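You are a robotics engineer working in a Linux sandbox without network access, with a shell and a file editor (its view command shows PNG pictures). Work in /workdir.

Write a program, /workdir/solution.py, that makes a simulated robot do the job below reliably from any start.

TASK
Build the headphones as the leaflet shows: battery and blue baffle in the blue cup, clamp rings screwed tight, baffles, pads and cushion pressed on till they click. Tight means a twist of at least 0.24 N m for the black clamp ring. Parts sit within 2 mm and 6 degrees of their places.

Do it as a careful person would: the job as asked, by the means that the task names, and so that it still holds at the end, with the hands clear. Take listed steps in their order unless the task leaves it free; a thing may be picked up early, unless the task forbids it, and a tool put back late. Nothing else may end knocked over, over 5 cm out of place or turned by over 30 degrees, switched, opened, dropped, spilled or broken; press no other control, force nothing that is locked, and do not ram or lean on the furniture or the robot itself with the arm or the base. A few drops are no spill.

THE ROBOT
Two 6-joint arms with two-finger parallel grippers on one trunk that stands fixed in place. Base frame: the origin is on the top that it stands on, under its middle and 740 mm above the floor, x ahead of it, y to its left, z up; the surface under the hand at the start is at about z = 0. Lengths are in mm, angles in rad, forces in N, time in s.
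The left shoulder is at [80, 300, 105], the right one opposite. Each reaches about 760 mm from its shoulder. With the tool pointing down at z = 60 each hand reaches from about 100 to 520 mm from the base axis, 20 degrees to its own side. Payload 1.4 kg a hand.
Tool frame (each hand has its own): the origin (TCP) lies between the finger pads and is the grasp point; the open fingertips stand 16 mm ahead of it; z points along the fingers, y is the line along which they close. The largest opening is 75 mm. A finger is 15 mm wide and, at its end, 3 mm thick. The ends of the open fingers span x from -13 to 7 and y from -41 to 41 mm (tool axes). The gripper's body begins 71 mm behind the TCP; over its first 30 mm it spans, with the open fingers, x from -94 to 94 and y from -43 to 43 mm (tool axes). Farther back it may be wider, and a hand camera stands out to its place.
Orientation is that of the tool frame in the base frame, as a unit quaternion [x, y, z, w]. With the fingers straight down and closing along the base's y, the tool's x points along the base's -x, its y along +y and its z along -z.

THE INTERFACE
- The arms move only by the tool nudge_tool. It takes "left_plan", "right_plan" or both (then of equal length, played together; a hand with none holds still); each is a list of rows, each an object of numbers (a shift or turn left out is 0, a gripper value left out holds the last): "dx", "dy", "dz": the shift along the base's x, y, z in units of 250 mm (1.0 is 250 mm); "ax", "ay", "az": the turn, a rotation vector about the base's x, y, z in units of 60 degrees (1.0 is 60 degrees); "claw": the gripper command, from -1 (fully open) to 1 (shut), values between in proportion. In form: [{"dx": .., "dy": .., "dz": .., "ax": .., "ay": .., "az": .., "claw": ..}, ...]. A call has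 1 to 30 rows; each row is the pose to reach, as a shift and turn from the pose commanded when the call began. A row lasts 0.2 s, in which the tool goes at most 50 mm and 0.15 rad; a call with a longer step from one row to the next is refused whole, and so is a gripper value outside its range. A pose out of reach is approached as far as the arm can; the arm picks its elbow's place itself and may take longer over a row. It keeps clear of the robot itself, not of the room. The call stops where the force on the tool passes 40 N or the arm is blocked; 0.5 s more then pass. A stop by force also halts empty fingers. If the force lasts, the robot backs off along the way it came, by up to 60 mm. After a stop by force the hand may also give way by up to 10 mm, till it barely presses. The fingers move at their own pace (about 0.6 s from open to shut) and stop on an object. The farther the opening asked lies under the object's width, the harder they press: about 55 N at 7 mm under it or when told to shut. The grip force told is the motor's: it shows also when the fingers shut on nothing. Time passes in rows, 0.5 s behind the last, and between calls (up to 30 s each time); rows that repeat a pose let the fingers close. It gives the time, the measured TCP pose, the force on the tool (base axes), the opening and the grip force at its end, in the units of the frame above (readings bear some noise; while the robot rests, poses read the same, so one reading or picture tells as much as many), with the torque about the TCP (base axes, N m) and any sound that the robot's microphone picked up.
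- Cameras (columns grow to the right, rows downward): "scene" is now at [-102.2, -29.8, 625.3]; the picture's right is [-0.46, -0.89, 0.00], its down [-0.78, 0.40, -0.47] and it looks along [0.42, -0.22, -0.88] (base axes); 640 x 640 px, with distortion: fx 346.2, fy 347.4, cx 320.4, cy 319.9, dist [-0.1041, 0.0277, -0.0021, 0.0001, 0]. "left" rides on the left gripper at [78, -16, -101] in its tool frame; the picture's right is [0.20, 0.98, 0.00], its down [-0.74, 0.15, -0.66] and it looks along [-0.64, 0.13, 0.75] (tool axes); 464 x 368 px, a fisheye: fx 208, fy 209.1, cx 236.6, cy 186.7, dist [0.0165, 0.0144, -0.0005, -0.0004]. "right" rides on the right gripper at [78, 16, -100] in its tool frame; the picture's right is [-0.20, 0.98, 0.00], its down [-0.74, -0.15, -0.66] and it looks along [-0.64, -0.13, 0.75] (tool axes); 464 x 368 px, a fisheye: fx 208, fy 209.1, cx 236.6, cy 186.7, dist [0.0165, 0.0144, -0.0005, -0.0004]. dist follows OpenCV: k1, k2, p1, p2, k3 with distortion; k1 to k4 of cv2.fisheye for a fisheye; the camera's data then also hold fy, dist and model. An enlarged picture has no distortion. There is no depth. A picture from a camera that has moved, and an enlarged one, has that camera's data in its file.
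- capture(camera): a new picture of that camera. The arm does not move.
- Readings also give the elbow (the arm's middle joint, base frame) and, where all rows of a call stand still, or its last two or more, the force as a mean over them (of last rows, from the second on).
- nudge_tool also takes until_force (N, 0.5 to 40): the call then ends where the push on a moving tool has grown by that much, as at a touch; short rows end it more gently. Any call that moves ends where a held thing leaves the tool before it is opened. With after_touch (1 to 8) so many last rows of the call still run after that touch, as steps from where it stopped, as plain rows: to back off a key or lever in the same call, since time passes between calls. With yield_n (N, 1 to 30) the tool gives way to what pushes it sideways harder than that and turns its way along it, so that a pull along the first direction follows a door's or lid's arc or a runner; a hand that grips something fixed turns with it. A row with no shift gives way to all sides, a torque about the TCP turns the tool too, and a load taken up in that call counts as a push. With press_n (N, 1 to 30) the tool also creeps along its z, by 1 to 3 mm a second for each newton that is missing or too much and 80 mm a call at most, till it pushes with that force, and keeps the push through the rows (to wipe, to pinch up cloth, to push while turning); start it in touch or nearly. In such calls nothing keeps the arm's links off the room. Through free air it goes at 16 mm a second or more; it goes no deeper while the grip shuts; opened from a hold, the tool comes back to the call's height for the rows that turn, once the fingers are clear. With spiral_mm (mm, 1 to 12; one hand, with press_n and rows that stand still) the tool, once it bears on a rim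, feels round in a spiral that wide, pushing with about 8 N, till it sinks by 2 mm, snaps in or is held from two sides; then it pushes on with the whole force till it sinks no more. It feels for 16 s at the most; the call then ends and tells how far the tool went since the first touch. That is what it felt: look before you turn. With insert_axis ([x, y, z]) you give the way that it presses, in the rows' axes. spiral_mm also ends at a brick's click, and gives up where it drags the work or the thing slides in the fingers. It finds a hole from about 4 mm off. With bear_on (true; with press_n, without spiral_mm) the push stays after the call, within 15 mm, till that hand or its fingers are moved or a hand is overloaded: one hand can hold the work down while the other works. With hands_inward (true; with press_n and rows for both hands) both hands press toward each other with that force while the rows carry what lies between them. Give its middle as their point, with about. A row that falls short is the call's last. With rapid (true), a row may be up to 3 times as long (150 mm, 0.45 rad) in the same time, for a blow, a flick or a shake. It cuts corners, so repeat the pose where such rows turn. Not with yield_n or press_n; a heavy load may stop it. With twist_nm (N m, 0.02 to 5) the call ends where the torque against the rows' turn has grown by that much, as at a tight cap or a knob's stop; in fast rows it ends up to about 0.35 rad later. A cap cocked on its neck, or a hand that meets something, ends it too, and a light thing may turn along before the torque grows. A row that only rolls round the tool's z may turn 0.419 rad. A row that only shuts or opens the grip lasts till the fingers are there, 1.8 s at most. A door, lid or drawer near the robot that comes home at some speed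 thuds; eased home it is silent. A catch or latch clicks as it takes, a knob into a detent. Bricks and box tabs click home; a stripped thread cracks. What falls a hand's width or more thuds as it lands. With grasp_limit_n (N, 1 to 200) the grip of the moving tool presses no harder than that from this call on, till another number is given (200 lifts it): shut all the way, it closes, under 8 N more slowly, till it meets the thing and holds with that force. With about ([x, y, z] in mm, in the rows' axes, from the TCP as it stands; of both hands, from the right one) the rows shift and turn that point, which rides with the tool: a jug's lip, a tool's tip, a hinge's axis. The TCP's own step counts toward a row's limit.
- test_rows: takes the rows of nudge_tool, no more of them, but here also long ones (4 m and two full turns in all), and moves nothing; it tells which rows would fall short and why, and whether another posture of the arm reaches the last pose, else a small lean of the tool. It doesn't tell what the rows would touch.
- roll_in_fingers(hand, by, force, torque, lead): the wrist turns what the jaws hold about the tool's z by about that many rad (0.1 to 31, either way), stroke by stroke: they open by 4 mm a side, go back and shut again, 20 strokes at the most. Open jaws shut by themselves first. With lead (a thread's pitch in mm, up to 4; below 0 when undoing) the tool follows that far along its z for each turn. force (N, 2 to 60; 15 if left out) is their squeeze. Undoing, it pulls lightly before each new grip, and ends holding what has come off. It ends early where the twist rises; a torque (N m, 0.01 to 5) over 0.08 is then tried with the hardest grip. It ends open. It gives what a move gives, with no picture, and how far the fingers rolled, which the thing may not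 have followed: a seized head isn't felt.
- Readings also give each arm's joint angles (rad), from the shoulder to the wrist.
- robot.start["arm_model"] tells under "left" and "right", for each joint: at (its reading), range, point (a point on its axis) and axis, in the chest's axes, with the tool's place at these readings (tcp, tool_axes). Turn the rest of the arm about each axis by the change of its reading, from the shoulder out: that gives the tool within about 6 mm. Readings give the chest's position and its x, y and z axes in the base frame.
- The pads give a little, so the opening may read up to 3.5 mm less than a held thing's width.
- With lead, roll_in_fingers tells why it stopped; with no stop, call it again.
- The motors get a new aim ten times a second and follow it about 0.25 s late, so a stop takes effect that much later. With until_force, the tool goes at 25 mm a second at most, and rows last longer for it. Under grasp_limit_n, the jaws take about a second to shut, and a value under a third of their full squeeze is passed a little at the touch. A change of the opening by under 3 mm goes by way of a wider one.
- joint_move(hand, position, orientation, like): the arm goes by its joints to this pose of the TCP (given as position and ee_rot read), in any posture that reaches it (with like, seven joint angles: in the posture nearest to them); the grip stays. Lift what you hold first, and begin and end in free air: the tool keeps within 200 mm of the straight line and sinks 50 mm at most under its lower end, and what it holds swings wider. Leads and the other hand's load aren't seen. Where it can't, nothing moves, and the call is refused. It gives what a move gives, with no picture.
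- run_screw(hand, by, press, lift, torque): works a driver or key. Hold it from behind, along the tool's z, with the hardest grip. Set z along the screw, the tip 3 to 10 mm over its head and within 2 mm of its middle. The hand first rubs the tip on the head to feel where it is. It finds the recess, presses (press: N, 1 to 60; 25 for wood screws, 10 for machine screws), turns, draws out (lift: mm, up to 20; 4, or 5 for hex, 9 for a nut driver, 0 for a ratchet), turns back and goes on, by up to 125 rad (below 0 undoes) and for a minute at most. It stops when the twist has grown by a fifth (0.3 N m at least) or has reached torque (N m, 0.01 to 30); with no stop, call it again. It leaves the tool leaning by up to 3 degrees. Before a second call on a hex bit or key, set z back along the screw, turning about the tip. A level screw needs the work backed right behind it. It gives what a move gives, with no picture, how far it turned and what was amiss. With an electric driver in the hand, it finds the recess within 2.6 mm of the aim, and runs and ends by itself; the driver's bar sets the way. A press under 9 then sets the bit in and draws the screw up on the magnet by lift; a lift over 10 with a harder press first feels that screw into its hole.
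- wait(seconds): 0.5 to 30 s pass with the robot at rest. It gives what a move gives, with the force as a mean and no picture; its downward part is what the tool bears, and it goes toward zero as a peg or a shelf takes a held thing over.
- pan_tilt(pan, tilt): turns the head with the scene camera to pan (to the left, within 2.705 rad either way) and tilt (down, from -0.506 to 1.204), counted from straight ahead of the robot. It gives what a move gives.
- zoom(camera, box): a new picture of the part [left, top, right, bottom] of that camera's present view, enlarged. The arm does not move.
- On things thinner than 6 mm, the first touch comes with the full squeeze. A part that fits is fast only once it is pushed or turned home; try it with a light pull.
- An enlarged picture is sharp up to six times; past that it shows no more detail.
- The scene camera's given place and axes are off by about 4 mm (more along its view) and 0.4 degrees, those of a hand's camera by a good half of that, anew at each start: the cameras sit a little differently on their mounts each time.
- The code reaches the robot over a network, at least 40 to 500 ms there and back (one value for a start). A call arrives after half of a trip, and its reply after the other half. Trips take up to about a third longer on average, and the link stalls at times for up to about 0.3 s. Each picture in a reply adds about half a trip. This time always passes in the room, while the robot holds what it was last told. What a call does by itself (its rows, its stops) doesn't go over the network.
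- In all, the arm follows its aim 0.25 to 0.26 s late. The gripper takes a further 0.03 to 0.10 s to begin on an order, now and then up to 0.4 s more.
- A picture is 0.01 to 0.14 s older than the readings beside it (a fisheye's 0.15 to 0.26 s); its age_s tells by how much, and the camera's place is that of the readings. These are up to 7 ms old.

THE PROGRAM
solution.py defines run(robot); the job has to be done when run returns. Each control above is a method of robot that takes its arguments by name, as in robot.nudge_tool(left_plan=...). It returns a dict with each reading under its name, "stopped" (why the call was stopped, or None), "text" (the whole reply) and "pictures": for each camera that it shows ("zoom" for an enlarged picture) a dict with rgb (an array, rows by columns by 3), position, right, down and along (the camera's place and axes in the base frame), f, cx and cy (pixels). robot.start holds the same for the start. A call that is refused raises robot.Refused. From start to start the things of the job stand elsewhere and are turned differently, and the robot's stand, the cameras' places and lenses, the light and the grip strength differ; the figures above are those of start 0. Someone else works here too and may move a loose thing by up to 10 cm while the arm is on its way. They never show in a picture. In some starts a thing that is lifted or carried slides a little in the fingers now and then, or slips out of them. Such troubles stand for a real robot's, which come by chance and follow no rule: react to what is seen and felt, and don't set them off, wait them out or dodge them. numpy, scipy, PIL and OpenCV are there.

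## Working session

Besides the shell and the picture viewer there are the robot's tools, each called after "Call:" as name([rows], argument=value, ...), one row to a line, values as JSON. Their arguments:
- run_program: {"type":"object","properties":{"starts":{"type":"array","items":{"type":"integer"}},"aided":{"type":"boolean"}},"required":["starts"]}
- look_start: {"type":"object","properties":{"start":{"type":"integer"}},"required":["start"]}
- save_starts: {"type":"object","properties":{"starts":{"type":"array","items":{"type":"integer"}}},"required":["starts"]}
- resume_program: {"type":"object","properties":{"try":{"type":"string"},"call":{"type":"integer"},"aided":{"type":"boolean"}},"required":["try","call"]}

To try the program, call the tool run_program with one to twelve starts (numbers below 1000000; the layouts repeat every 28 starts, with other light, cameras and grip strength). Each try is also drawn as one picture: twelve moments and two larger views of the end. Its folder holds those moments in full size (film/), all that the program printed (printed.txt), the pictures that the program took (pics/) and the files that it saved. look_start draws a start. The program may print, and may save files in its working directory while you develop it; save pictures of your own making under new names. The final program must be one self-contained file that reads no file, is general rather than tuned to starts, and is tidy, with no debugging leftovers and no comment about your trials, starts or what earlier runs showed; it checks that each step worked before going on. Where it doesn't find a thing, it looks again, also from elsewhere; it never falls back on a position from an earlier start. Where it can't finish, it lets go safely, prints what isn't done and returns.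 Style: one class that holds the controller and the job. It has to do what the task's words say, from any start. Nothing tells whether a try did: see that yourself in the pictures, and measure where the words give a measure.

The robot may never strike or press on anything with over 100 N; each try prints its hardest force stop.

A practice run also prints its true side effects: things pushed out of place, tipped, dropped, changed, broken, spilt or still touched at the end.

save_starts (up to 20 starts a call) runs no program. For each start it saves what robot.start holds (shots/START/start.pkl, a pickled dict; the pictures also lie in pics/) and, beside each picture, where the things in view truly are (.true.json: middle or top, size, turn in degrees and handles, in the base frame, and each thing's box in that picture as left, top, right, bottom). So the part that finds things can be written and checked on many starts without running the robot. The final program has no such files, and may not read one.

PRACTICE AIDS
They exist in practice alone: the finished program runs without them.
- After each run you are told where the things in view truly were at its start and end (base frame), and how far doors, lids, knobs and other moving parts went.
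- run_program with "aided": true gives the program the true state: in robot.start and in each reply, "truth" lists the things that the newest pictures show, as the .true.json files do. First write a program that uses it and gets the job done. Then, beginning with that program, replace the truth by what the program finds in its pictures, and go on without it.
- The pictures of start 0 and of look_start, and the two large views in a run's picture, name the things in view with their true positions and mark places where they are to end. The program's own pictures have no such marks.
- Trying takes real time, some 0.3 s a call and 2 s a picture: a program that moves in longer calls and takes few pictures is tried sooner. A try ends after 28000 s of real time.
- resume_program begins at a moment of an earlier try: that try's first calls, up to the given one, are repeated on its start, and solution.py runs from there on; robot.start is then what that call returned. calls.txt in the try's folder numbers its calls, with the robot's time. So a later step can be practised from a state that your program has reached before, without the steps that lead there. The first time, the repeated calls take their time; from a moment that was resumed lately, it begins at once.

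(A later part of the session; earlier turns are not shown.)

```bash
cd /workdir && cat src/10_math.py src/20_shape.py src/25_parts.py
```

```text
"""Builds the headphones of the leaflet with two arms, guided by the head camera and the hand cameras.

Every part is described by a few solids.  Fitting their outlines to a picture gives its pose.  The fixed cups
calibrate the arms, so all motion is planned in true poses.  Lengths are in mm, angles in rad.
"""
from itertools import product
from types import SimpleNamespace as Record

import cv2
import numpy as np
from numpy import pi
from numpy.linalg import inv, norm
from scipy.spatial.transform import Rotation


# ---------------------------------------------------------------- poses

def pose(shift=(0, 0, 0), turn=(0, 0, 0)):
    """4x4 pose from a shift and a rotation vector."""
    T = np.eye(4)
    T[:3, :3] = cv2.Rodrigues(np.array(turn, float))[0]
    T[:3, 3] = shift
    return T


def axes_pose(origin, axes):
    """4x4 pose from an origin and three nearly orthogonal axes."""
    u, _, v = np.linalg.svd(np.array(axes, float).T)
    T = pose(origin)
    T[:3, :3] = u @ v
    return T


def twist(T):
    """Shift and rotation vector of poses, as six numbers each."""
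    sine = (T[..., [2, 0, 1], [1, 2, 0]] - T[..., [1, 2, 0], [2, 0, 1]]) / 2
    cosine = (T[..., 0, 0] + T[..., 1, 1] + T[..., 2, 2] - 1) / 2
    return np.concatenate([T[..., :3, 3], unit(sine) * np.arctan2(norm(sine, axis=-1), cosine)[..., None]], -1)


def change(old, new):
    """Shift and turn, in the base's axes, that take one pose to another."""
    step = twist(new @ inv(old))
    step[..., :3] = new[..., :3, 3] - old[..., :3, 3]
    return step


def moved(T, step):
    """The pose after such a shift and turn."""
    return pose(T[:3, 3] + step[:3], step[3:]) @ pose(-T[:3, 3]) @ T


def yaw(angle):
    return pose(turn=(0, 0, angle))


def tilt(T):
    """Angle of the z axes of poses from upright."""
    return np.arccos(np.clip(T[..., 2, 2], -1, 1))


def carry(T, points):
    """Points moved by a pose (or by each of several poses)."""
    return points @ np.swapaxes(T[..., :3, :3], -1, -2) + (T[:3, 3] if T.ndim == 2 else T[..., None, :3, 3])


def unit(v):
    return v / (norm(v, axis=-1, keepdims=True) + 1e-12)


def dot(a, b):
    return (a * b).sum(-1)


def nearest(a, b):
    """Least distance between two sets of points (or between each pair of such sets)."""
    squares = dot(a, a)[..., None] + dot(b, b)[..., None, :] - 2 * a @ np.swapaxes(b, -1, -2)
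    return np.sqrt(abs(squares.min((-1, -2))))


def grid(low, high):
    """Level points, 4 mm apart, between two corners."""
    return np.mgrid[low[0]:high[0]:4., low[1]:high[1]:4., 0:1].reshape(3, -1).T


def spread(*sigmas):
    """Covariance of independent errors."""
    return np.diag(np.square(np.array(sigmas, float)))


# ---------------------------------------------------------------- shapes

ALL, TOP, OUTER, INNER_TOP, OUTER_TOP = (0, 0, 0), (0, 0, 1), (1, 0, 0), (-1, 0, 1), (1, 0, 1)


def block(x, y, z, tint=(0, 0, 0), edges=ALL, rho=0.):
    """A solid box with its edges rounded by rho.  edges names the faces whose edges show (None: no edge does)."""
    return Record(round=False, at=(0, 0), box=np.array([x, y, z], float), tint=tint, rho=rho, edges=edges)


def hoop(r, z, tint=(0, 0, 0), edges=ALL, rho=0., span=pi, at=(0, 0)):
    """A solid ring (a disc if r is one number), or an arc of +-span of one, round the upright axis through at."""
    r = r if np.ndim(r) else (-r, r)
    return Record(round=True, at=at, box=np.array([r, (-span, span), z], float), tint=tint, rho=rho, edges=edges)


def edge_samples(solid, edges, pitch):
    """Rows of (point, tangent, the two face normals, rounding) along those edges of a solid."""
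    middle, half = solid.box.mean(1), np.diff(solid.box)[:, 0] / 2
    scale = np.array([1, solid.box[0, 1] if solid.round else 1, 1])
    closed = solid.round and half[1] >= pi
    core = np.maximum(half - solid.rho / scale * [1, not closed, 1], 0)
    for along in [1] if closed else range(3):
        a, b = [k for k in range(3) if k != along]
        count = int(np.ceil(2 * core[along] * scale[along] / pitch - .01))
        for sa, sb in (-1, -1), (-1, 1), (1, -1), (1, 1):
            corner = np.zeros(3)
            corner[[a, b]] = sa, sb
            if edges is None or corner @ edges < np.abs(edges).sum():
                continue
            points = np.tile(middle + corner * core, (count, 1))
            points[:, along] += core[along] * ((2 * np.arange(count) + 1) / max(count, 1) - 1)
            for u, v, z in points:
                if solid.round and u <= 0:
                    continue
                c, s = (np.cos(v), np.sin(v)) if solid.round else (1, 0)
                frame = np.array([[c, s, 0], [-s, c, 0], [0, 0, 1]])
                point = [solid.at[0] + u * c, solid.at[1] + u * s, z] if solid.round else [u, v, z]
                yield np.r_[point, frame[along], sa * frame[a], sb * frame[b], solid.rho]


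def bounds(solid):
    """x, y, radius and top of an upright cylinder round a solid."""
    if solid.round:
        return *solid.at, solid.box[0, 1], solid.box[2, 1]
    return *solid.box.mean(1)[:2], norm(np.diff(solid.box)[:2]) / 2, solid.box[2, 1]


def shape(*solids):
    edges = np.array([row for solid in solids for row in edge_samples(solid, solid.edges, 3)]).reshape(-1, 13)
    cylinders = np.array([bounds(solid) for solid in solids])
    return Record(solids=solids, edges=edges, tints=np.array([solid.tint for solid in solids], float),
                  cylinders=cylinders, reach=(norm(cylinders[:, :2], axis=1) + cylinders[:, 2]).max())


def skin(model):
    """Points all over the edges of a shape."""
    rows = np.array([row for solid in model.solids for row in edge_samples(solid, ALL, 5)])
    return np.unique(np.vstack([rows[:, :3] + rows[:, 12:] * face for face in (rows[:, 6:9], rows[:, 9:12])]), axis=0)


def shifted(model, shift, with_edges=True):
    """The solids of a shape made of hoops, set elsewhere."""
    return [Record(**{**vars(solid), 'at': tuple((solid.at + shift[:2]).tolist()),
                      'box': solid.box + [[0], [0], [shift[2]]], 'edges': solid.edges if with_edges else None})
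            for solid in model.solids]


def distances(model, points):
    """Signed distance of the points from each solid of a shape (first axis: the solids)."""
    px, py, z = np.moveaxis(points, -1, 0).astype(np.float32)
    out = []
    for solid in model.solids:
        x, y = px - solid.at[0], py - solid.at[1]
        r = np.sqrt(x * x + y * y)
        (mu, mv, mz), (hu, hv, hz) = solid.box.mean(1).tolist(), (np.diff(solid.box)[:, 0] / 2).tolist()
        gaps = [abs((r if solid.round else x) - mu) - hu, abs(z - mz) - hz]
        if not solid.round:
            gaps.append(abs(y - mv) - hv)
        elif hv < pi:
            gaps.append((abs(np.arctan2(y, x)) - hv) * r)
        gaps = np.array(gaps) + np.float32(solid.rho)
        out.append(np.sqrt((np.maximum(gaps, 0) ** 2).sum(0)) + np.minimum(gaps.max(0), 0) - solid.rho)
    return np.array(out)


# ---------------------------------------------------------------- the kit, the board and the hand

BROWN, GOLD, GREEN, ORANGE = (1, 0, -1), (.5, .5, -1), (-1, 1, 0), (1, .3, -1.3)
WHITE, BLACK, GREY = (.6, .6, .6), (-.6, -.6, -.6), (0, 0, 0)
TINT = {'blue': (-1, 0, 1), 'red': (1, -.5, -.5)}

# The places where parts go, from the middle of the headphone frame on top of the board.
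PLACES = {'blue': pose((-70, 66, 0)), 'red': pose((-70, -66, 0)), 'band': pose((115.2, 0, 0))}
BOARD_TOP = 12
OVER = np.array([0, 0, 25.])                                # the point of a place that a camera is aimed at
ROUND = 24                                                  # the turns of a round part that are tried


def cup_shape(tint):
    return shape(hoop((37, 39.9), (21.6, 22.2), tint, TOP), hoop((37.1, 44), (3, 21.5), BLACK, None),
                 hoop((40, 41.9), (21, 30), BLACK, None), hoop((41.2, 41.9), (21, 31), BLACK, OUTER_TOP),
                 hoop((41.9, 43), (25, 31), WHITE, None), hoop((42, 46.05), (17, 25.6), WHITE, OUTER_TOP),
                 hoop((45, 46.1), (20, 23.6), tint, (1, 0, -1)), hoop(38, (0, 3.1), BLACK, None))


def baffle_shape(tint):
    return shape(hoop((19, 40), (1.3, 3.2), tint, OUTER), hoop((20.45, 23.5), (2, 10.1), tint, TOP),
                 hoop((17.95, 21), (.1, 8), tint, (-1, 0, 0)))


def frame_shape(models):
    return shape(*[solid for place in PLACES for solid in shifted(models[place], PLACES[place][:3, 3])])


BARE = {'blue': cup_shape(TINT['blue']), 'red': cup_shape(TINT['red']),
        'band': shape(hoop((78.3, 82.1), (0, 27.8), WHITE, TOP, span=1.2, at=(-80.3, 0)))}
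CLAMP = [hoop((17.5, 26.2), (40.2, 42.2), BLACK, (-1, 0, 0)), hoop(17.45, (38, 40.25), WHITE, None)]
POCKET = shape(*[block((x - .9, x + .9), (-20.3, 20.3), (3, 5.5), edges=None) for x in (-14.4, 14.4)],
               *[block((-15.3, 15.3), (y - .9, y + .9), (3, 5.5), edges=None) for y in (-19.4, 19.4)],
               *[hoop(2, (3, 18), edges=None, at=(x, y)) for x in (-18, 18) for y in (-18, 18)])
GROUND = shape(block((-168, 152), (-400, 400), (-12, 0), edges=None),
               *[hoop(22.5, (-12, 4), edges=None, at=(-50, y)) for y in (-288, 288)])
FIXTURES = shape(*[hoop((46, 62), (0, 22), edges=None, at=(-70, y)) for y in (-66, 66)],
                 *[block((-24, 62), (y - 12, y + 12), (0, 28), edges=None) for y in (-72, 72)],
                 *[hoop(24, (0, 8), edges=None, at=(-130, y)) for y in (-280, 280)],
                 block((127, 134), (-336, -304), (0, 6), edges=None))
ROOM = shape(block((-900, 900), (-900, -600), (-12, 900), edges=None),
             block((-20, 900), (645, 900), (-12, 900), edges=None))
TRUNK = shape(*[block((34, 86), (y - 97, y + 97), (-9, 50), edges=None) for y in (-300, 300)],
              block((-150, 30), (-30, 30), (-9, 600), edges=None))
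LEAFLET, LEAFLET_AT = shape(block((0, 99), (-212, 220), (0, 300), edges=None)), pose((173, 0, -12), (0, .47, 0))


def kind(model, colour, girth, seat, entry, grips, symmetry=ROUND, seat_yaw=0., play=1.7, clicks=False, leans=(0,),
         proud=0.):
    """colour: its logarithm against the board's, girth mm from the middle; seat: the height of its place over the
    board; entry: how far above that it meets the rim it has to pass; grips: (pose of the point between the
    fingertips, whose y they close along; width gripped); symmetry: in how many turns it is the same; play: how far
    aside it may sit; leans: the angles about its y at which it lies still; proud: how far it is screwed down."""
    points = skin(model)
    low, high = points.min(0), points.max(0)
    return Record(model=model, colour=np.array(colour), girth=girth, seat=pose((0, 0, seat), (0, 0, seat_yaw)),
                  entry=entry, grips=grips, symmetry=symmetry, clicks=clicks, leans=leans, skin=points,
                  middle=(low + high) / 2, radius=(high - low)[:2].max() / 2, slim=(high - low)[:2].min() / 2,
                  height=high[2], play=play, proud=proud)


def symmetries(kind):
    return np.array([yaw(2 * pi * k / kind.symmetry) for k in range(kind.symmetry)])


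def aligned(kind, T, other):
    """Of the poses in which a part is the same as in T, that nearest to another pose."""
    R, step = inv(T) @ other, 2 * pi / kind.symmetry
    angle = np.arctan2(R[1, 0] - R[0, 1], R[0, 0] + R[1, 1])
    return T @ yaw(angle if kind.symmetry == ROUND else round(angle / step) * step)


def middle(part):
    return carry(part.pose, part.kind.middle)


def across(widths, height):
    """Grips through the middle of a part: along its y, then each a quarter turn on."""
    return [(pose((0, 0, height)) @ yaw(k * pi / 2), width) for k, width in enumerate(widths)]


def mid_arc(radius, height, turns, width):
    """Grips at the middle of the cushion's arc; anywhere else it would swing in the fingers."""
    return [(pose((radius - 80.3, 0, height)) @ turn, width) for turn in turns]


ARC = dict(span=.584, at=(-80.3, 0))
KINDS = {
    'battery': kind(shape(block((-18, 18), (-13, 13), (0, 9), rho=1.3),
                          block((-18.02, -12.4), (-13.02, 13.02), (0, 9.02), ORANGE, None, 1.3),
                          block((-17, -12.4), (-12, 12), (8.5, 9.03), ORANGE, OUTER_TOP)),
                    (.58, .57, .56), 6, 3.1, 2.4, across((26, 36, 26, 36), 5), 1, -pi / 2, 1.1),
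    'module': kind(shape(block((-18, 18), (-13.05, 13.05), (0, 2.4), GREEN, rho=1.1),
                         block((-12, 12), (-12, 12), (1.4, 9.2), GOLD, rho=1.1)),
                   (.36, .18, -.57), 7, 3.1, 2.4, across((24, 24), 5.2), 2, -pi / 2, 1.1),
    'felt': kind(shape(hoop(22, (0, 7.8), GOLD, rho=1.1)), (.58, .5, .19), 12, 12.1, 6, across([44], 3)),
    'blue baffle': kind(baffle_shape(TINT['blue']), (-.5, -.11, .34), 26, 22.2, 9, across([47], 4.8), clicks=True),
    'red baffle': kind(baffle_shape(TINT['red']), (.4, -.6, -.72), 26, 22.2, 9, across([47], 4.8), clicks=True),
    'driver': kind(shape(hoop(18.25, (9, 14.3), GOLD, TOP), hoop((18.35, 19.4), (9, 15.45), GREY, INNER_TOP, .2),
                         hoop((18.27, 20), (6.3, 14), GREY, None), hoop(15, (0, 9), GOLD, None)),
                   (.27, .01, -.85), 10, 23.6, 3, across([40], 11)),
    'grille': kind(shape(hoop(22.1, (0, 5.3))), (.37, .34, .27), 12, 34.9, 5, across([45], 0) + across([45], 1.3)),
    'ring': kind(shape(hoop((24, 26.8), (0, 14.2), edges=(1, 0, -1)), hoop((17.5, 26.2), (14, 15.1), edges=TOP)),
                 (-.9, -.9, -.93), 22, 27.1, 13, across([54], 5), play=2.5, proud=3.4),
    'pad': kind(shape(hoop((29.2, 47.15), (5.8, 29.7), BROWN, rho=7.6), hoop((38, 45.7), (7.7, 16), BROWN, None),
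                      hoop((43.5, 45.8), (0, 7.7), edges=OUTER)),
                (.12, -.28, -.61), 38, 26, 7, [(pose((0, y, 18.5)), 19) for y in (38.2, -38.2)], clicks=True),
    'cushion': kind(shape(hoop((67.3, 77.8), (0, 30.2), BROWN, rho=2.1, **ARC),
                          hoop((83.9, 86.5), (7.8, 31), BROWN, rho=.9, **ARC),
                          hoop((76.8, 85.5), (28, 31), BROWN, TOP, .9, **ARC)),
                    (.01, -.38, -.73), 7, 0, 20, mid_arc(76.9, 19, (yaw(pi / 2), yaw(-pi / 2)), 20)
                    + mid_arc(72.5, 15.5, [pose(turn=(0, -pi / 2, 0)) @ yaw(k * pi / 2) for k in (1, -1)], 31),
                    1, clicks=True, leans=(0, .73, pi / 2)),
}

CUP = Record(colour=np.full(3, -1.2), girth=27, radius=52)
TABLE = np.array([.45, .42, .33])                           # its colour against the board's

STEPS = [('battery', 'blue'), ('module', 'red'), ('felt', 'red'), ('felt', 'blue'), ('blue baffle', 'blue'),
         ('red baffle', 'red'), ('driver', 'red'), ('driver', 'blue'), ('grille', 'blue'), ('grille', 'red'),
         ('ring', 'red'), ('screw', 'red'), ('ring', 'blue'), ('screw', 'blue'), ('pad', 'blue'), ('pad', 'red'),
         ('cushion', 'band')]
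RUN_TWIST, PROOF_TWIST = .4, .35                            # N m; both well over the 0.24 that is tight

TIP = np.array([.5, 0, 16])                                 # the middle between the fingertips, in tool axes
RISE = 40                                                   # from how far above a grip is approached
HOPELESS = 100
DETOURS = sorted(product((0, 80, -80, 160, -160), (0, 70, 140, -70)), key=norm)
HAND_BODY = np.array([*product((-90, -40, 15), (-62, 0, 62), (-60, -85)), *product((62, 96), (-28, 28), (-85, -148)),
                      *product((-74, -14), (-30, 30), (-150, -200, -260))], float)
TIP_OUTLINE = np.array([(5.9, 6, -1.3), (5.95, 2.9, 15.7), (5.95, 0, 15.7), (-4.85, 0, 15.7), (-16.5, 0, 2.7)])


def claw(opening):
    return float(1 - np.clip(opening, 0, 75) / 37.5)


def grip_pose(grip, pitch):
    """Pose of the tool at a grip, leaning by pitch about the closing line.  The fingers' lowest corner is at the
    grip's height, and near its middle."""
    aside = np.clip(8 * pitch, -3, 3)
    return grip @ pose((0, 0, (5.5 - abs(aside)) * abs(np.sin(pitch))), (0, pi - pitch, 0)) @ pose(-TIP - [aside, 0, 0])


def backed_off(T, distance):
    """Tool poses moved up, square to the closing line."""
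    T = T.copy()
    T[..., :3, 3] += distance * unit([0, 0, 1] - T[..., :3, 1] * T[..., 2:3, 1])
    return T


def finger_section(h):
    """A finger's range in x, and its thickness, h above its tip."""
    return -5 - .88 * h, 6 + .12 * h, np.maximum(3 + .18 * h, .5 * h - 2.5)


def hand_distance(points, opening):
    """About the distance of points, given in tool axes, from the fingers and the gripper's body."""
    x, y, h = points[..., 0], abs(points[..., 1]) - opening / 2, TIP[2] - points[..., 2]
    back, front, thickness = finger_section(h)
    fingers = np.max([(back - x) * .75, x - front, -y, y - thickness, -h], 0)
    return np.minimum(fingers, np.maximum(75 - h, x - 15))


def hand_points(opening):
    """Points on the fingers, the gripper's body, the camera and the wrist, in tool axes."""
    points = []
    for h in 0, 3, 7, 12, 18, 26, 36, 50:
        back, front, thickness = finger_section(h)
        points += [(x, side * (opening / 2 + y), TIP[2] - h) for x in np.linspace(back, front, 3 + h // 8)
                   for y in (0, thickness) for side in (1, -1)]
    return np.vstack([points, HAND_BODY])


def tip_outline(opening):
    """Outline rows of both fingertips, in tool axes."""
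    rows = []
    for side in 1, -1:
        corners = (TIP_OUTLINE + [0, opening / 2, 0]) * [1, side, 1]
        for a, b, count in zip(corners[:-1], corners[1:], (14, 3, 8, 12)):
            rows += [np.r_[p, unit(a - b) * side, unit(np.array(BLACK))] for p in np.linspace(a, b, count + 2)[1:-1]]
    return np.array(rows)
```

```bash
cd /workdir && cat src/30_vision.py src/40_kin.py
```

```text
# ---------------------------------------------------------------- vision

RAY = np.array([.4, .8, 1.3, 2, 3, 4.5, 6.5, 9, 12, 15, 18, 21, 25, 29, 34, 40, 48, 58, 70])
RAY = np.r_[-RAY[::-1], 0, RAY]
FIRM = 6                                                    # the colour step, per pixel, of an edge that counts in full


def camera_pose(lens):
    return axes_pose(lens['position'], [lens[axis] for axis in ('right', 'down', 'along')])


def project(view, points):
    """Pixels of world points in a view."""
    x, y, z = np.moveaxis(carry(inv(view.pose), points), -1, 0)
    lens = view.lens
    if lens.get('model') == 'fisheye':
        r = np.hypot(x, y) + 1e-9
        angle = np.arctan2(r, z)
        gain = angle * np.polyval([*lens['dist'][::-1], 1], angle ** 2) / r
        x, y = x * gain, y * gain
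    else:
        x, y = x / np.maximum(z, 1), y / np.maximum(z, 1)
    if lens.get('model') == 'radial':
        k1, k2, p1, p2, k3 = lens['dist']
        r2 = np.minimum(x * x + y * y, 2.5)
        gain = np.polyval([k3, k2, k1, 1], r2)
        x, y = x * gain + 2 * p1 * x * y + p2 * (r2 + 2 * x * x), y * gain + p1 * (r2 + 2 * y * y) + 2 * p2 * x * y
    return np.stack([lens['f'] * x + lens['cx'], lens.get('fy', lens['f']) * y + lens['cy']], -1)


def sample(image, pixels):
    flat = pixels.astype(np.float32).reshape(-1, pixels.shape[-2], 2)
    values = cv2.remap(image, flat[..., 0], flat[..., 1], cv2.INTER_LINEAR, borderMode=cv2.BORDER_REPLICATE)
    return values.reshape(pixels.shape[:-1] + image.shape[2:])


def in_frame(view, pixels, margin=3):
    return ((pixels > margin) & (pixels < np.array(view.rgb.shape[1::-1]) - 1 - margin)).all(-1)


def blocker(model, T):
    return lambda points: distances(model, carry(inv(T), points)).min(0) - .5


def unblocked(view, points):
    """Which world points none of the view's blockers (signed distance functions) hides."""
    toward = unit(view.pose[:3, 3] - points)
    rays = points[:, None] + toward[:, None] * np.r_[1.5:60:2.5, 60:120:5, 120:250:8][:, None]
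    free = np.ones(len(points), bool)
    for gaps in view.blockers:
        free &= gaps(rays).min(1) > .4
    return free


def outline(view, model, T, most=400):
    """The edges of a shape at pose T that show: rows of (point, tangent, colour step across the edge)."""
    edges = model.edges[in_frame(view, project(view, carry(T, model.edges[:, :3])), -50)]
    edges = edges[np.linspace(0, len(edges) - 1, min(len(edges), 2 * most)).astype(int)]
    core, tangent, face1, face2, rho = np.split(edges, [3, 6, 9, 12], axis=1)
    sight = unit(core - carry(inv(T), view.pose[:3, 3]))
    side = unit(np.cross(tangent, sight))
    flip = np.where(dot(side, face1 + face2) < 0, -1, 1)[:, None]
    side, tangent = side * flip, tangent * flip
    keep = (rho[:, 0] == 0) | (np.minimum(dot(side, face1), dot(side, face2)) > -.02)
    point, tangent, side, sight = (core + rho * side)[keep], tangent[keep], side[keep], sight[keep]
    rays = (point[:, None] + side[:, None] * np.array([[-.5], [.06], [.5]]))[:, :, None]
    gaps = distances(model, rays + sight[:, None, None] * RAY[:, None])
    inside = gaps.min(0) < 0
    first, hit = inside.argmax(-1), inside.any(-1)
    tint = model.tints[np.take_along_axis(gaps.argmin(0), first[..., None], -1)[..., 0]] * hit[..., None]
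    rows = np.c_[point, tangent, unit(tint[:, 0] - tint[:, 2])][~hit[:, 1] | (RAY[first[:, 1]] > -.7)]
    world = carry(T, rows[:, :3])
    return rows[in_frame(view, project(view, world)) & unblocked(view, world)]


def edge_pixels(view, rows, T):
    """Pixels of outline rows, and the unit normals there that point away from the solid."""
    pixels = project(view, carry(T, rows[:, :3]))
    along = unit(project(view, carry(T, rows[:, :3] + .1 * rows[:, 3:6])) - pixels)
    return pixels, np.c_[along[:, 1], -along[:, 0]]


def contrast(step, expected):
    """How strongly a colour step agrees with the expected one (any step counts where none is expected)."""
    return np.where(expected.any(-1), dot(step, expected), norm(step, axis=-1) * .58)


def find_edges(view, rows, T, reach):
    """The best edge within reach pixels of each outline point: its pixel, its normal and its strength."""
    pixels, normal = edge_pixels(view, rows, T)
    offsets = np.arange(-reach - 1.5, reach + 1.51, .5)
    colours = sample(view.rgb, pixels[:, None] + offsets[:, None] * normal[:, None])
    strength = contrast(colours[:, :-2] - colours[:, 2:], rows[:, None, 6:9])
    before, here, after = strength[:, :-2], strength[:, 1:-1], strength[:, 2:]
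    offsets = offsets[2:-2]
    peaks = np.maximum(here, 0) * ((here >= before) & (here >= after))
    best = np.arange(len(rows)), (np.sqrt(peaks) * np.exp(-(offsets / reach) ** 2 / 2)).argmax(1)
    bend = np.minimum(before[best] - 2 * here[best] + after[best], -1e-6)
    offset = offsets[best[1]] + .5 * np.clip(.5 * (before[best] - after[best]) / bend, -1, 1)
    return pixels + offset[:, None] * normal, normal, peaks[best]


def fit(view, model, start, prior, reaches=(8, 5, 3, 2, 1.5), mean=None, most=400):
    """Refines the pose of a shape (or an outline) on a view.  prior is the covariance of its twist about mean."""
    mean = start if mean is None else mean
    x, weight = twist(inv(mean) @ start), inv(prior)
    nudges = np.diag([.01] * 3 + [1e-4] * 3)
    for turn, reach in enumerate(reaches):
        T = mean @ pose(x[:3], x[3:])
        if turn % 2 == 0:
            rows = outline(view, model, T, most) if isinstance(model, Record) else model
        if len(rows) < 12:
            return Record(pose=start, score=0., count=0, info=np.zeros((6, 6)))
        found, normal, strength = find_edges(view, rows, T, reach)
        ok = strength > 1.5
        trials = np.array([carry(mean @ pose(y[:3], y[3:]), rows[ok, :3]) for y in [x, *(x + nudges)]])
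        misses = dot(project(view, trials) - found[ok], normal[ok])
        miss, slope = misses[0], (misses[1:] - misses[0]).T / np.diag(nudges)
        for width in reach, reach / 2, reach / 4, reach / 4:
            trust = 1 / (1 + (miss / max(width, .4)) ** 2) / max(width, 1) ** 2
            info = slope.T @ (slope * trust[:, None])
            step = -np.linalg.solve(info + weight, slope.T @ (trust * miss) + weight @ x)
            x, miss = x + step, miss + slope @ step
    count = np.minimum(strength[ok] / FIRM, 1) @ (abs(miss) < .8)
    return Record(pose=mean @ pose(x[:3], x[3:]), score=count / len(rows), count=count, info=info)


def slide(view, model, T, reach):
    """The pose, shifted across the line of sight by up to reach mm, at which the outline meets most edges, and how
    well it does there."""
    rows = outline(view, model, T, 110) if isinstance(model, Record) else model
    if len(rows) < 12:
        return T, 0.
    middle = carry(T, rows[:, :3].mean(0))
    sight = unit(middle - view.pose[:3, 3])
    across = view.pose[:3, :2].T - np.outer(view.pose[:3, :2].T @ sight, sight)
    slope = (project(view, middle + across) - project(view, middle)).T
    reach = reach * norm(slope, axis=0).mean()
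    stride = max(1, round(reach / 20))
    if stride not in view.softened:
        view.softened[stride] = cv2.GaussianBlur(view.rgb, (0, 0), stride)
    pixels, normal = edge_pixels(view, rows, T)
    steps = np.arange(-reach, reach + .1, stride)
    shifts = np.stack(np.meshgrid(steps, steps), -1).reshape(-1, 1, 2)
    inner, outer = (sample(view.softened[stride], pixels + shifts + side * normal) for side in (-stride, stride))
    merit = np.clip(contrast(inner - outer, rows[:, 6:9]) / 8, -1, 1).mean(1)
    return pose(np.linalg.solve(slope, shifts[merit.argmax(), 0]) @ across) @ T, merit.max()


def locate(view, kind, guesses, reach, sigmas):
    """Fits a part to a view, from the likeliest of some guesses at its pose, each good to reach mm and to sigmas."""
    prior = spread(*sigmas[:5], sigmas[5] if kind.symmetry < ROUND else 1e-4)
    guesses = [T for T in guesses if kind.symmetry < ROUND or unit(view.pose[:3, 3] - T[:3, 3]) @ T[:3, 2] > .3] or guesses
    starts = sorted((slide(view, kind.model, T, reach) for T in guesses), key=lambda start: -start[1])
    fits = [(fit(view, kind.model, T, prior, reaches, most=150), T)
            for T, _ in starts[:4 + len(starts) // 15] for reaches in ((10, 7, 5, 3, 2, 1.5), (4, 3, 2, 1.5))]
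    best, T = max(fits, key=lambda entry: entry[0].score)
    return fit(view, kind.model, best.pose, prior, (3, 2, 1.5), mean=T)


def favour(view, kind, found, T, sigmas):
    """The fit of a part that keeps within sigmas of a pose to be expected, unless the fit found is clearly better."""
    bound = fit(view, kind.model, T, spread(*sigmas), (6, 4, 3, 2, 1.5))
    return bound if bound.score > found.score - .1 else found


def levelled(kind, T):
    """The pose of a part turned about its middle till it lies flat."""
    return pose(carry(T, kind.middle)) @ yaw(np.arctan2(T[1, 0] - T[0, 1], T[0, 0] + T[1, 1])) @ pose(-kind.middle)


def on_board(board, points):
    return (abs(carry(inv(board), points)[..., :2] - GROUND.solids[0].box[:2].mean(1))
            < np.diff(GROUND.solids[0].box[:2])[:, 0] / 2).all(-1)


def likely_spots(view, kind, points, board=None):
    """Points, the best first, whose colour against that round them is a part's; with how much it is, up to 1."""
    angles = np.arange(12) * pi / 6
    inner, outer = (points[:, None] + radius * np.c_[np.cos(angles), np.sin(angles), 0 * angles]
                    for radius in (kind.girth, kind.radius * 1.1 + 6))
    expected = kind.colour if board is None else kind.colour - TABLE * ~on_board(board, outer)[..., None]
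    step = np.log(sample(view.rgb, project(view, inner)) + 12) - np.log(sample(view.rgb, project(view, outer)) + 12)
    miss, whole = (norm(v - .8 * v.mean(-1, keepdims=True), axis=-1) for v in (step - expected, expected))
    likeness = np.sort(1 - miss / (whole + .03), axis=1)[:, 3:].mean(1)
    while len(points) and likeness.max() > .45:
        near = norm(points - points[likeness.argmax()], axis=1) < kind.radius * 1.5
        yield points[near & (likeness > .8 * likeness.max())].mean(0), likeness.max()
        likeness[near] = 0


# ---------------------------------------------------------------- kinematics

JOINTS = [0, 1, 3, 4, 5, 6]                                 # the real ones among the seven angles read
SLACK = np.array([5, 12, 12, 6, 6, 6]) * 1e-3               # how far friction keeps each joint behind its command
STIFFNESS = np.array([90, 90, 90, 10, 10, 10]) * 1e3        # of the joints, in N mm a rad
LEVER = np.array([1, 1, 1, 150, 150, 150])                  # weighs turns against shifts


def make_chain(model, chest):
    points, axes = np.array(model['point'])[JOINTS] + chest, unit(np.array(model['axis'], float)[JOINTS])
    screws = np.zeros((6, 4, 4))
    screws[:, :3, :3] = np.cross(np.eye(3), axes[:, None])
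    screws[:, :3, 3] = np.cross(points, axes)
    return Record(points=points, axes=axes, screws=screws, at=np.array(model['at'])[JOINTS], base=points[0, :2],
                  limits=np.array(model['range'])[JOINTS], tool=axes_pose(model['tcp'] + chest, model['tool_axes']))


def link_poses(chain, q):
    angles = (np.asarray(q) - chain.at)[..., None, None]
    links = np.eye(4) + np.sin(angles) * chain.screws + (1 - np.cos(angles)) * (chain.screws @ chain.screws)
    for joint in range(1, 6):
        links[..., joint, :, :] = links[..., joint - 1, :, :] @ links[..., joint, :, :]
    return links, dot(links[..., :3, :3], chain.points[:, None]) + links[..., :3, 3]


def forward(chain, q, jacobian=False):
    """Tool poses at joint angles (one set or many)."""
    links, points = link_poses(chain, q)
    T = links[..., 5, :, :] @ chain.tool
    if not jacobian:
        return T
    axes = dot(links[..., :3, :3], chain.axes[:, None])
    return T, np.swapaxes(np.concatenate([np.cross(axes, T[..., None, :3, 3] - points), axes], -1), -1, -2)


def skeleton(chain, q):
    """Six points along the middle of each of an arm's links, from its base on."""
    points = link_poses(chain, q)[1]
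    along = points[..., :-1, None, :] + np.diff(points, axis=-2)[..., None, :] * np.arange(1, 7)[:, None] / 6
    return along.reshape(points.shape[:-2] + (30, 3))


def inverse(chain, T, q=None):
    """Joint angles for tool poses, and how far they stay inside their limits (below 0: out of reach)."""
    rounds = 14 if q is None else 7
    if q is None:
        x, y = np.moveaxis(T[..., :2, 3] - 130 * T[..., :2, 2] - chain.base, -1, 0)
        q = np.zeros(x.shape + (6,)) + [0, .6, 1.2, 1, pi / 2, 0]
        q[..., 0] = np.arctan2(y, x) * np.sign(chain.axes[0, 2])
    for _ in range(rounds):
        here, slope = forward(chain, q, True)
        miss, slope = change(here, T) * LEVER, slope * LEVER[:, None]
        back = np.swapaxes(slope, -1, -2)
        step = np.linalg.solve(back @ slope + 10 * np.eye(6), back @ miss[..., None])[..., 0]
        q = q + step / np.maximum(1, abs(step).max(-1, keepdims=True) / .6)
    room, short = np.minimum(q - chain.limits[:, 0], chain.limits[:, 1] - q).min(-1), norm(miss, axis=-1)
    return q, np.minimum(room, np.where(short < .5, 1, -.03 - short / 80))
```

```bash
cd /workdir && cat src/50_arm.py
```

```text
# ---------------------------------------------------------------- the controller and the job

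Setback = RuntimeError                                      # a step didn't work; it is tried anew from a fresh look

# An arm's error is: joint offsets (6), a shift of its base (3), and a local rest at the tool (6).
ARM_SIGMAS = [.015] * 3 + [.05] * 3 + [5, 5, 3] + [.7] * 3 + [.003] * 3


class HeadphoneBuilder:
    def __init__(self, robot):
        self.robot = robot
        self.readings = robot.start
        self.error = np.zeros(33)           # of both arms, then the frame's shift and turn between its blocks
        self.doubt = np.zeros((33, 33))     # the covariance of these
        self.arms = [self.make_arm('left', 1, slice(0, 15)), self.make_arm('right', -1, slice(15, 30))]
        self.read(robot.start)
        self.board = None                   # where the frame's middle was first seen
        self.loose = []                     # the parts found that aren't built in yet
        self.models = dict(BARE)            # the shape of each place with what it holds
        self.steps = list(STEPS)            # what is left to do
        self.clicked = True                 # False while a click is waited for
        self.shunned = []                   # (arm, tool pose) that didn't work in this step

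    def make_arm(self, name, side, span):
        start = self.robot.start
        chain = make_chain(start['arm_model'][name], np.array(start['chest position']))
        lens = start['pictures'][name]
        tie = np.eye(15)                    # the base shift makes up for most of what the offsets do to the tool
        tie[6:9, :6] = -forward(chain, chain.at, True)[1][:3]
        self.doubt[span, span] = tie @ spread(*ARM_SIGMAS) @ tie.T
        return Record(name=name, side=side, span=span, chain=chain, lens=lens, aim=None, adrift=True, q=None, home=None,
                      mount=inv(self.read_pose(name)) @ camera_pose(lens), lead=np.zeros(6), opening=75.,
                      part=None, held=None, width=None, fingers=.6, calibrated=False)

    # ------------------------------------------------------------ readings

    def read_pose(self, name):
        turn = Rotation.from_quat(self.readings[name + '_ee_rot']).as_rotvec()
        return pose(self.readings[name + '_position'], turn)

    def read(self, reply):
        """Takes in a reply.  The tool's position is told more finely than the joints, so it refines them."""
        self.readings = reply
        for arm in self.arms:
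            q = np.array(reply[arm.name + '_joint angles'])[JOINTS]
            here, slope = forward(arm.chain, q, True)
            arm.q = q + np.linalg.pinv(slope[:3]) @ (reply[arm.name + '_position'] - here[:3, 3])
            arm.opening = reply[arm.name + '_grip_width']

    def call(self, control, **arguments):
        try:
            reply = getattr(self.robot, control)(**arguments)
        except self.robot.Refused as refusal:
            raise Setback(f'{control} was refused: {refusal}')
        if 'left_position' in reply:
            self.read(reply)
        heard = str(reply.get('heard'))
        if 'snap' in heard or 'pop' in heard:
            self.clicked = heard.rfind('snap') > heard.rfind('pop')
        return reply

    def tool(self, arm, q=None, error=None):
        """True pose of the tool at joint readings."""
        q, error = arm.q if q is None else q, (self.error if error is None else error)[arm.span]
        return pose(error[6:9]) @ forward(arm.chain, q + error[:6]) @ pose(error[9:12], error[12:])

    def joints(self, arm, T, near=None):
        """Joint readings at which the tool truly has the poses T, and the room left to the joints' limits."""
        error = self.error[arm.span]
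        T = pose(-error[6:9]) @ T @ inv(pose(error[9:12], error[12:]))
        q, room = inverse(arm.chain, T, None if near is None else near + error[:6])
        q = q - error[:6]
        return q, np.minimum(room, np.minimum(q - arm.chain.limits[:, 0], arm.chain.limits[:, 1] - q).min(-1))

    def frame_pose(self, error=None):
        x, y, angle = (self.error if error is None else error)[30:]
        return self.board @ pose((x, y, 0), (0, 0, angle))

    def place_pose(self, place):
        return self.frame_pose() @ PLACES[place]

    def place_at(self, point):
        return next((place for place in PLACES if norm((point - self.place_pose(place)[:3, 3])[:2]) < 35), None)

    # ------------------------------------------------------------ motion

    def rows(self, arm, poses):
        steps = change(arm.aim, poses)
        for last, turn in zip(steps[:-1, 3:], steps[1:, 3:]):
            if norm(turn - last) > pi:      # past half a turn, keep going the same way round
                turn -= 2 * pi * unit(turn)
        steps /= [250] * 3 + [pi / 3] * 3
        return [dict(zip(('dx', 'dy', 'dz', 'ax', 'ay', 'az'), step.tolist())) for step in steps]

    def anchor(self, arm):
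        """Makes the commanded pose known again, where the arm is; only in free air."""
        T = forward(arm.chain, arm.q)
        self.call('joint_move', hand=arm.name, position=T[:3, 3].tolist(),
                  orientation=Rotation.from_matrix(T[:3, :3]).as_quat().tolist())
        arm.aim, arm.adrift = T, False

    def command(self, arm, commands, **options):
        """Plays joint commands, one to a row.  Tells whether a twist ended them; any other stop is a setback."""
        poses = []
        for T in forward(arm.chain, np.clip(commands, *(arm.chain.limits + [.004, -.004]).T)):
            last = poses[-1] if poses else arm.aim
            step = change(last, T)
            count = int(max(norm(step[:3]) / 48, norm(step[3:]) / .145)) + 1
            poses += [moved(last, step * (k + 1) / count) for k in range(count)]
        while poses:
            turned = norm(change(arm.aim, np.array(poses[:30]))[:, 3:], axis=1)
            count = int(np.cumprod(turned < 2.9).sum())
            rows = self.rows(arm, np.array(poses[:count]))
            reply = self.call('nudge_tool', **{arm.name + '_plan': rows}, **options)
            arm.aim, poses = poses[count - 1], poses[count:]
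            if reply['stopped'] or any('out of reach' in key for key in reply):
                arm.aim = forward(arm.chain, arm.q)
                if 'torque grew' in str(reply['stopped']):
                    return True
                arm.adrift = True
                raise Setback(f'the {arm.name} arm stopped short: {reply["stopped"] or "out of reach"}')
        return False

    def follow(self, arm, path, push=0., **options):
        """Takes the joints along a path, each led by as much as friction holds it back and as much as it yields
        while the tool presses down with push N."""
        commands, last = [], arm.q
        for q, yielding in zip(path, forward(arm.chain, path, True)[1][:, 2] / STIFFNESS):
            arm.lead = np.clip(arm.lead + (q - last) / .0008, -1, 1)
            commands.append(q + arm.lead * SLACK * .7 - push * yielding)
            last = q
        return self.command(arm, np.array(commands), **options)

    def trace(self, arm, poses):
        """Joint path from here through tool poses."""
        path = [arm.q]
        for T in poses:
            path.append(self.joints(arm, T, path[-1])[0])
        return np.array(path[1:])

    def glide(self, arm, T, speed):
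        """Moves straight, at speed mm a row and slower at the end."""
        start = self.tool(arm)
        step = change(start, T)
        count = int(norm(step * LEVER) / speed * 1.5) + 1
        shares = np.sin(np.arange(1, count + 1) / count * pi / 2)
        self.follow(arm, self.trace(arm, [moved(start, step * share) for share in shares]))

    def settle(self, arm, T, tolerance=1.):
        """Creeps on to a tool pose if the fingertips aren't within tolerance of their place."""
        for _ in range(2):
            if norm((carry(self.tool(arm), TIP) - carry(T, TIP)) * [1, 1, .6]) > tolerance:
                self.follow(arm, self.trace(arm, [T, T]))

    def relax(self, arm):
        """Stops pressing."""
        arm.lead = np.zeros(6)
        self.command(arm, np.array([arm.q] * 2))

    def wiggle(self, arm, T, top, bottom):
        """Sinks slowly from top to bottom mm over a tool pose while the soft wrist circles, less so at the end.
        That shakes off much of the joints' friction, and lets a part find its way past a rim."""
        heights = np.arange(top, bottom, -.3)
        angles, radii = np.arange(len(heights)) * 2 * pi / 5, np.interp(heights - bottom, (1, 3, 3.5, 5), (0, 1, 1, 2.2))
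        path = self.trace(arm, [pose((0, 0, z)) @ T for z in heights])
        levers = norm(forward(arm.chain, path[0], True)[1][:2, 3:5], axis=0)
        arm.lead = np.clip((path[-1] - path[0]) / .002, -1, 1) * [1, 1, 1, 0, 0, 1]
        path[:, 3:5] += np.c_[np.cos(angles), np.sin(angles)] * radii[:, None] / levers
        self.command(arm, path + arm.lead * SLACK * .4)

    def jaws(self, arm, opening, force=200):
        """Moves the fingers alone."""
        self.call('nudge_tool', **{arm.name + '_plan': [{'claw': claw(opening)}]}, grasp_limit_n=force)
```

```bash
cd /workdir && cat src/60_plan.py
```

```text
    # ------------------------------------------------------------ planning

    def fixed(self):
        """Shapes and poses of the board's fixtures and of the frame with what it holds."""
        things = [(FIXTURES, self.board)] + [(self.models[place], self.place_pose(place)) for place in PLACES]
        return things + [(POCKET, self.place_pose(place)) for place in TINT]

    def obstacles(self, but=None):
        return self.fixed() + [(part.kind.model, part.pose) for part in self.loose if part is not but]

    def clearance(self, points, but=None):
        """Least distances of sets of points from the table and the board, and from the things on them."""
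        ground = np.minimum(points[..., 2], distances(GROUND, carry(inv(self.board), points))[0]).min(-1)
        gaps = np.full(points.shape[:-1], 20.)
        low = points[..., 2] < 100
        for model, T in self.obstacles(but):
            local = carry(inv(T), points[low])
            near = norm(local[:, :2], axis=1) < model.reach + 20
            gap = np.full(len(local), 20.)
            gap[near] = distances(model, local[near]).min(0)
            gaps[low] = np.minimum(gaps[low], gap)
        return ground, gaps.min(-1)

    def posts(self, but=None):
        """Rows of x, y, top and radius of upright cylinders round everything that stands on the board or the table."""
        posts = [np.c_[carry(T, model.cylinders[:, [0, 1, 3]]), model.cylinders[:, 2]] for model, T in self.fixed()]
        for part in self.loose:
            if part is not but:
                points, at = carry(part.pose, part.kind.skin), middle(part)[:2]
                posts.append([*at, points[:, 2].max(), norm(points[:, :2] - at, axis=1).max()])
        return np.vstack(posts)

    def lack(self, points, but=None, margin=12):
        """How much higher points would have to be to pass over everything."""
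        posts, points = self.posts(but), points[points[..., 2] < 110]
        over = norm(points[:, None, :2] - posts[:, :2], axis=-1) < posts[:, 3] + margin
        return np.max(np.maximum((over * posts[:, 2]).max(1), BOARD_TOP + 4) + margin - points[:, 2], initial=-99)

    def leeway(self, arm, q, opening):
        """How much room an arm has at joint angles: its hand to the leaflet and the sides of the room; and the least
        of the other gaps: of its links to those, and to the trunk, to itself and to the other arm at its home."""
        points, links, other = hand_points(opening), skeleton(arm.chain, q), self.arms[arm.side > 0]
        of_hand, of_links = (np.min([distances(model, carry(inv(T), some)).min(0).min(-1) for model, T in
                                     ((ROOM, self.board), (LEAFLET, self.board @ LEAFLET_AT))], 0)
                             for some in (carry(self.tool(arm, q), points), links))
        hand = carry(forward(arm.chain, q), points)
        whole = np.concatenate([hand[..., -len(HAND_BODY):, :], links], -2)
        gaps = [of_links - 45, distances(TRUNK, hand).min(0).min(-1), nearest(hand, links[..., :12, :]) - 30,
                nearest(whole, self.body(other, other.home)) - 45]
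        return np.array([of_hand, np.min(gaps, 0)])

    def body(self, arm, q):
        """Points on an arm and its hand."""
        return np.vstack([skeleton(arm.chain, q), carry(self.tool(arm, q), HAND_BODY)])

    def strain(self, arm, poses, opening, but=None, snug=0, rise=RISE):
        """How awkward tool poses are to take, coming from rise mm higher.  From HOPELESS on, they won't do.
        snug is by how much the hand may come nearer to things than usual."""
        q, room = self.joints(arm, poses)
        raised, room_above = self.joints(arm, backed_off(poses, rise), q)
        room = np.minimum(room, room_above + .025)
        cost = np.full(room.shape, np.inf)
        ok = (room > .04) & ~self.is_shunned(arm, poses)
        if ok.any():
            poses, q, room = poses[ok], q[ok], room[ok]
            ground, gap = self.clearance(carry(poses, hand_points(opening)), but)
            leeway = self.leeway(arm, np.array([q, raised[ok]]), opening).min((0, 1))
            out = norm(poses[:, :2, 3] - arm.chain.base, axis=-1)
            hits = np.max([.5 - ground, 1.2 - snug - gap, 8 - leeway], 0)
            terms = [(6 - gap) / (4 if snug else 2), (60 - leeway) / 25, (.25 - room) / .15, (out - 380) / 80,
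                     tilt(poses @ pose(turn=(pi, 0, 0))) / .4, abs(q[:, 5]) / 2.5, (.2 - gap) * 3]
            cost[ok] = np.square(np.maximum(terms, 0)).sum(0) + (hits > 0) * (HOPELESS + 10 * hits)
        return cost

    def is_shunned(self, arm, poses):
        gaps = [norm(change(T, poses) * LEVER, axis=-1) for other, T in self.shunned if other is arm]
        return np.min(gaps, 0) < 25 if gaps else np.zeros(poses.shape[:-2], bool)

    def grips(self, kind, start, but, extreme=False):
        """For each arm and grip that can take a part at start: the tool's poses on it, and how awkward each is.  A cant
        tips the closing line while the fingers go round the part, which then tips with them as they shut."""
        pitches, found = np.arange(-6, 7) / 5 if extreme else np.arange(-4, 5) / 5, []
        for arm, (grip, width), cant in product(self.arms, kind.grips, (0, -.25, .25) if extreme else [0]):
            if tilt(start @ grip) < 1.1:
                holds = np.array([symmetries(kind) @ grip_pose(grip, pitch) for pitch in pitches])
                tip = pose(TIP, (cant, 0, 0)) @ pose(-TIP)
                costs = self.strain(arm, start @ holds @ tip, width + 10, but) + 30 * abs(cant)
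                ok = costs.min(1) < HOPELESS
                found += [Record(arm=arm, grip=grip, width=width, tip=tip, start=start, holds=holds[ok], costs=costs[ok],
                                 pitches=pitches[ok])] * ok.any().item()
        return found

    def options(self, grips, goal, but):
        """The ways in which some grips can set their part down at goal, best first.  Pitching the hand toward its
        camera spoils the view."""
        found = []
        for way in grips:
            if tilt(goal @ way.grip) < 1.1:
                places = self.strain(way.arm, goal @ way.holds, way.width + 3, but, 1).min(1)
                costs = way.costs + (places + (way.pitches.clip(0) / .25) ** 2)[:, None]
                ok = costs < HOPELESS
                found += [Record(arm=way.arm, hold=hold, tip=way.tip, width=way.width, pick=pick, cost=cost,
                                 pose=way.start @ hold, rise=RISE, opening=way.width + 10)
                          for hold, pick, cost in zip(way.holds[ok] @ way.tip, way.costs[ok], costs[ok])]
        return sorted(found, key=lambda option: option.cost)

    def rest(self, kind, T):
        """A pose raised or lowered until the part lies on the board or the table, or at its height in a cup."""
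        points = carry(T, kind.skin)
        over = distances(GROUND, carry(inv(self.board), points) * [1, 1, 0] - [0, 0, 6]) < 0
        ground = (over * (BOARD_TOP + GROUND.cylinders[:, 3:])).max(0)
        seat = kind.seat[2, 3] * (self.place_at(carry(T, kind.middle)) in TINT)
        return pose((0, 0, seat + (ground - points[:, 2]).max())) @ T

    def free_spots(self, part):
        """Points of the board with room for a part and the fingers round it, the nearest to the part first."""
        spots = carry(self.board, np.array([(x, y, 0) for x in range(-120, 120, 20) for y in range(-340, 341, 20)]))
        posts = self.posts(part)
        room = (norm(spots[:, None, :2] - posts[:, :2], axis=-1) - posts[:, 3]).min(1)
        spots = spots[room > min(part.kind.radius + 22, np.sort(room)[-12])]
        return spots[norm(spots - part.pose[:3, 3], axis=1).argsort()]

    def stopover(self, part, goal):
        """The best pose on the board to which one grip can bring a part, for another to take it on toward its goal:
        flat, or at its next lean if it lies on its side; failing that, just as it lies now."""
        kind, found = part.kind, [Record(cost=np.inf, pose=None, options=[])]
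        spots = self.free_spots(part)
        spots = spots[np.linspace(0, len(spots) - 1, 14).astype(int)]
        righted = pose(turn=(0, kind.leans[-2:][0] if tilt(part.pose) > 1.15 else 0, 0)) @ pose(-kind.middle)
        for extreme, attitude in product((False, True), (righted, pose(-middle(part)) @ part.pose)):
            grips = self.grips(kind, part.pose, part, extreme)
            angles = np.arange(1 if kind.symmetry == ROUND and attitude is righted else 8) * pi / 4
            for spot, angle in product(spots, angles):
                T = self.rest(kind, pose(spot) @ yaw(angle) @ attitude)
                first = self.options(grips, pose((0, 0, 1.5)) @ T, part)
                second = first and self.options(self.grips(kind, T, part), goal if attitude is righted else T, part)
                if second:
                    cost = first[0].cost + second[0].cost + norm(spot - part.pose[:3, 3]) / 300
                    found.append(Record(cost=cost, pose=T, options=first))
            if len(found) > 1:
                break
        return min(found, key=lambda stop: stop.cost)

    def ways(self, part, goal):
        """The grips to take on a part, best first, and the stopover that they lead to (None: they lead to its goal).
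        A part that lies askew or awkwardly is rather laid flat in a handy spot first, for a surer grip."""
        options = self.options(self.grips(part.kind, part.pose, part), goal, part)
        askew = abs(tilt(part.pose) - np.array(part.kind.leans)).min() > .15
        cost = options[0].cost + 10 * askew if options else np.inf
        if cost > 7:
            stop = self.stopover(part, goal)
            if stop.cost + 3 < cost:
                return stop.options, stop.pose
        return options, None

    def route(self, arm, goal, pull, aside):
        """Joint path up, across over everything and down to the joint angles goal.  Its middle is drawn toward the
        arm's base by pull mm, and away from the arm's side of the room by aside mm."""
        ends = np.array([arm.q, goal])
        body = hand_points(max(arm.opening, 40))
        if arm.part:
            body = np.vstack([body, carry(arm.held, arm.part.kind.skin[::len(arm.part.kind.skin) // 80 + 1])])
        tips = self.tool(arm, ends)
        tops, raised_tips = ends, tips.copy()
        for _ in range(2):
            between = self.tool(arm, np.linspace(*tops, 20))
            length = norm(change(between[:-1], between[1:]) * LEVER * [1, 1, 1, 2, 2, 2], axis=1).sum()
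            shares = np.linspace(0, 1, int((length + 2 * np.hypot(pull, aside)) / 28) + 2)
            shares = (shares + (1 - np.cos(shares * pi)) / 2)[:, None] / 2
            across = tops[0] + shares * (tops[1] - tops[0])
            level = self.tool(arm, across)
            detour = pull * unit(level[:, :2, 3] - arm.chain.base) + [0, aside * arm.side]
            level[:, :2, 3] -= detour * np.sin(shares * pi)
            level[:, 2, 3] = tips[:, 2, 3].min()
            height = level[0, 2, 3] + self.lack(carry(level, body), arm.part)
            raised_tips[:, 2, 3] = np.maximum(tips[:, 2, 3], height)
            level[:, 2, 3] = raised_tips[0, 2, 3] + shares[:, 0] * np.diff(raised_tips[:, 2, 3])
            across, room = self.joints(arm, level, across)
            if room.min() < -.3:
                return None
            across = np.clip(across, *(arm.chain.limits + [.02, -.02]).T)
            tops = across[[0, -1]]
        up, down = (np.linspace(a, b, 2 + int(rise / 20))[1:] for a, b, rise in
                    zip((arm.q, tops[1]), (tops[0], goal), (raised_tips - tips)[:, 2, 3]))
        return np.vstack([up, across[1:], down])

    def objection(self, arm, path):
        """What the robot says against a joint path, if anything."""
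        text = self.call('test_rows', **{arm.name + '_plan': self.rows(arm, forward(arm.chain, path))})['text']
        return text if 'fall short' in text else ''

    def plan(self, arm, T, then):
        """A joint path to a tool pose, from which the pose then is in reach, or None if there is no clear one."""
        goal, room = self.joints(arm, T)
        last = [goal, self.joints(arm, then, goal)[0]]
        for pull, aside in DETOURS if room > 0 else ():
            path = self.route(arm, goal, pull, aside)
            if path is None:
                continue
            hand, rest = self.leeway(arm, path, arm.opening)
            if hand.min() > min(26, hand[0], hand[-1]) - 6 and rest.min() > min(26, *rest[:3], *rest[-3:]) - 6:
                objection = self.objection(arm, np.vstack([path[:-1:len(path) // 12 + 1], last]))
                if not objection:
                    return path
                if 'no clear posture' in objection:
                    break
        return None

    def travel(self, choices):
        """Goes over the first of some choices (of an arm, a pose for it and its fingers' opening) to which there is a
        way, as far above it as that choice's rise, and returns it."""
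        for _, choice in zip(range(25), (choice for choice in choices if not self.is_shunned(choice.arm, choice.pose))):
            arm = choice.arm
            self.park(self.arms[arm.side > 0])
            if not arm.part and abs(arm.opening - choice.opening) > 3:
                self.jaws(arm, choice.opening)
            path = self.plan(arm, backed_off(choice.pose, choice.rise), choice.pose)
            if path is not None:
                self.follow(arm, path)
                return choice
            self.shunned.append((arm, choice.pose))
        raise Setback('no way for the arm to get there')

    def ranked(self, arm, poses, costs, rise=0):
        return [Record(arm=arm, pose=poses[k], cost=costs[k], rise=rise, opening=75)
                for k in costs.argsort() if costs[k] < HOPELESS]

    def make_homes(self):
        """Chooses where each arm waits: as far out to its side as the room allows."""
        for arm in self.arms:
            angle = arm.side * np.arcsin(np.clip(arm.side * self.board[1, 3] + 130, -30, 230) / 230)
            T = pose((*arm.chain.base, 110), (0, 0, angle)) @ pose((230, 0, 0)) @ grip_pose(np.eye(4), 0)
            arm.home = self.joints(arm, T)[0]

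    def park(self, arm):
        T = self.tool(arm, arm.home)
        if norm(change(self.tool(arm), T) * LEVER) > 30:
            path = self.plan(arm, T, T)
            if path is None:
                raise Setback(f'no way back for the {arm.name} arm')
            self.follow(arm, path)

    def hover(self, arms, point, distances=(65,), roll=0.):
        """Brings one of some arms to where its camera sees a point well, its wrist rolled by about roll."""
        poses = np.array([pose(point) @ yaw(k * pi / 8) @ grip_pose(np.eye(4), pitch) @ pose((0, 0, -distance))
                          for distance in distances for pitch in np.arange(-3, 4) / 4 for k in range(16)])
        choices = []
        for arm in arms:
            costs = self.strain(arm, pose((0, 0, -20)) @ poses, 75, rise=20) + norm(poses[:, :3, 3] - point, axis=1) / 40
            costs += np.square((self.joints(arm, poses)[0][:, 5] - roll) / (.4 if roll else 2))
            choices += self.ranked(arm, poses, costs)
        return self.travel(sorted(choices, key=lambda choice: choice.cost)).arm
```

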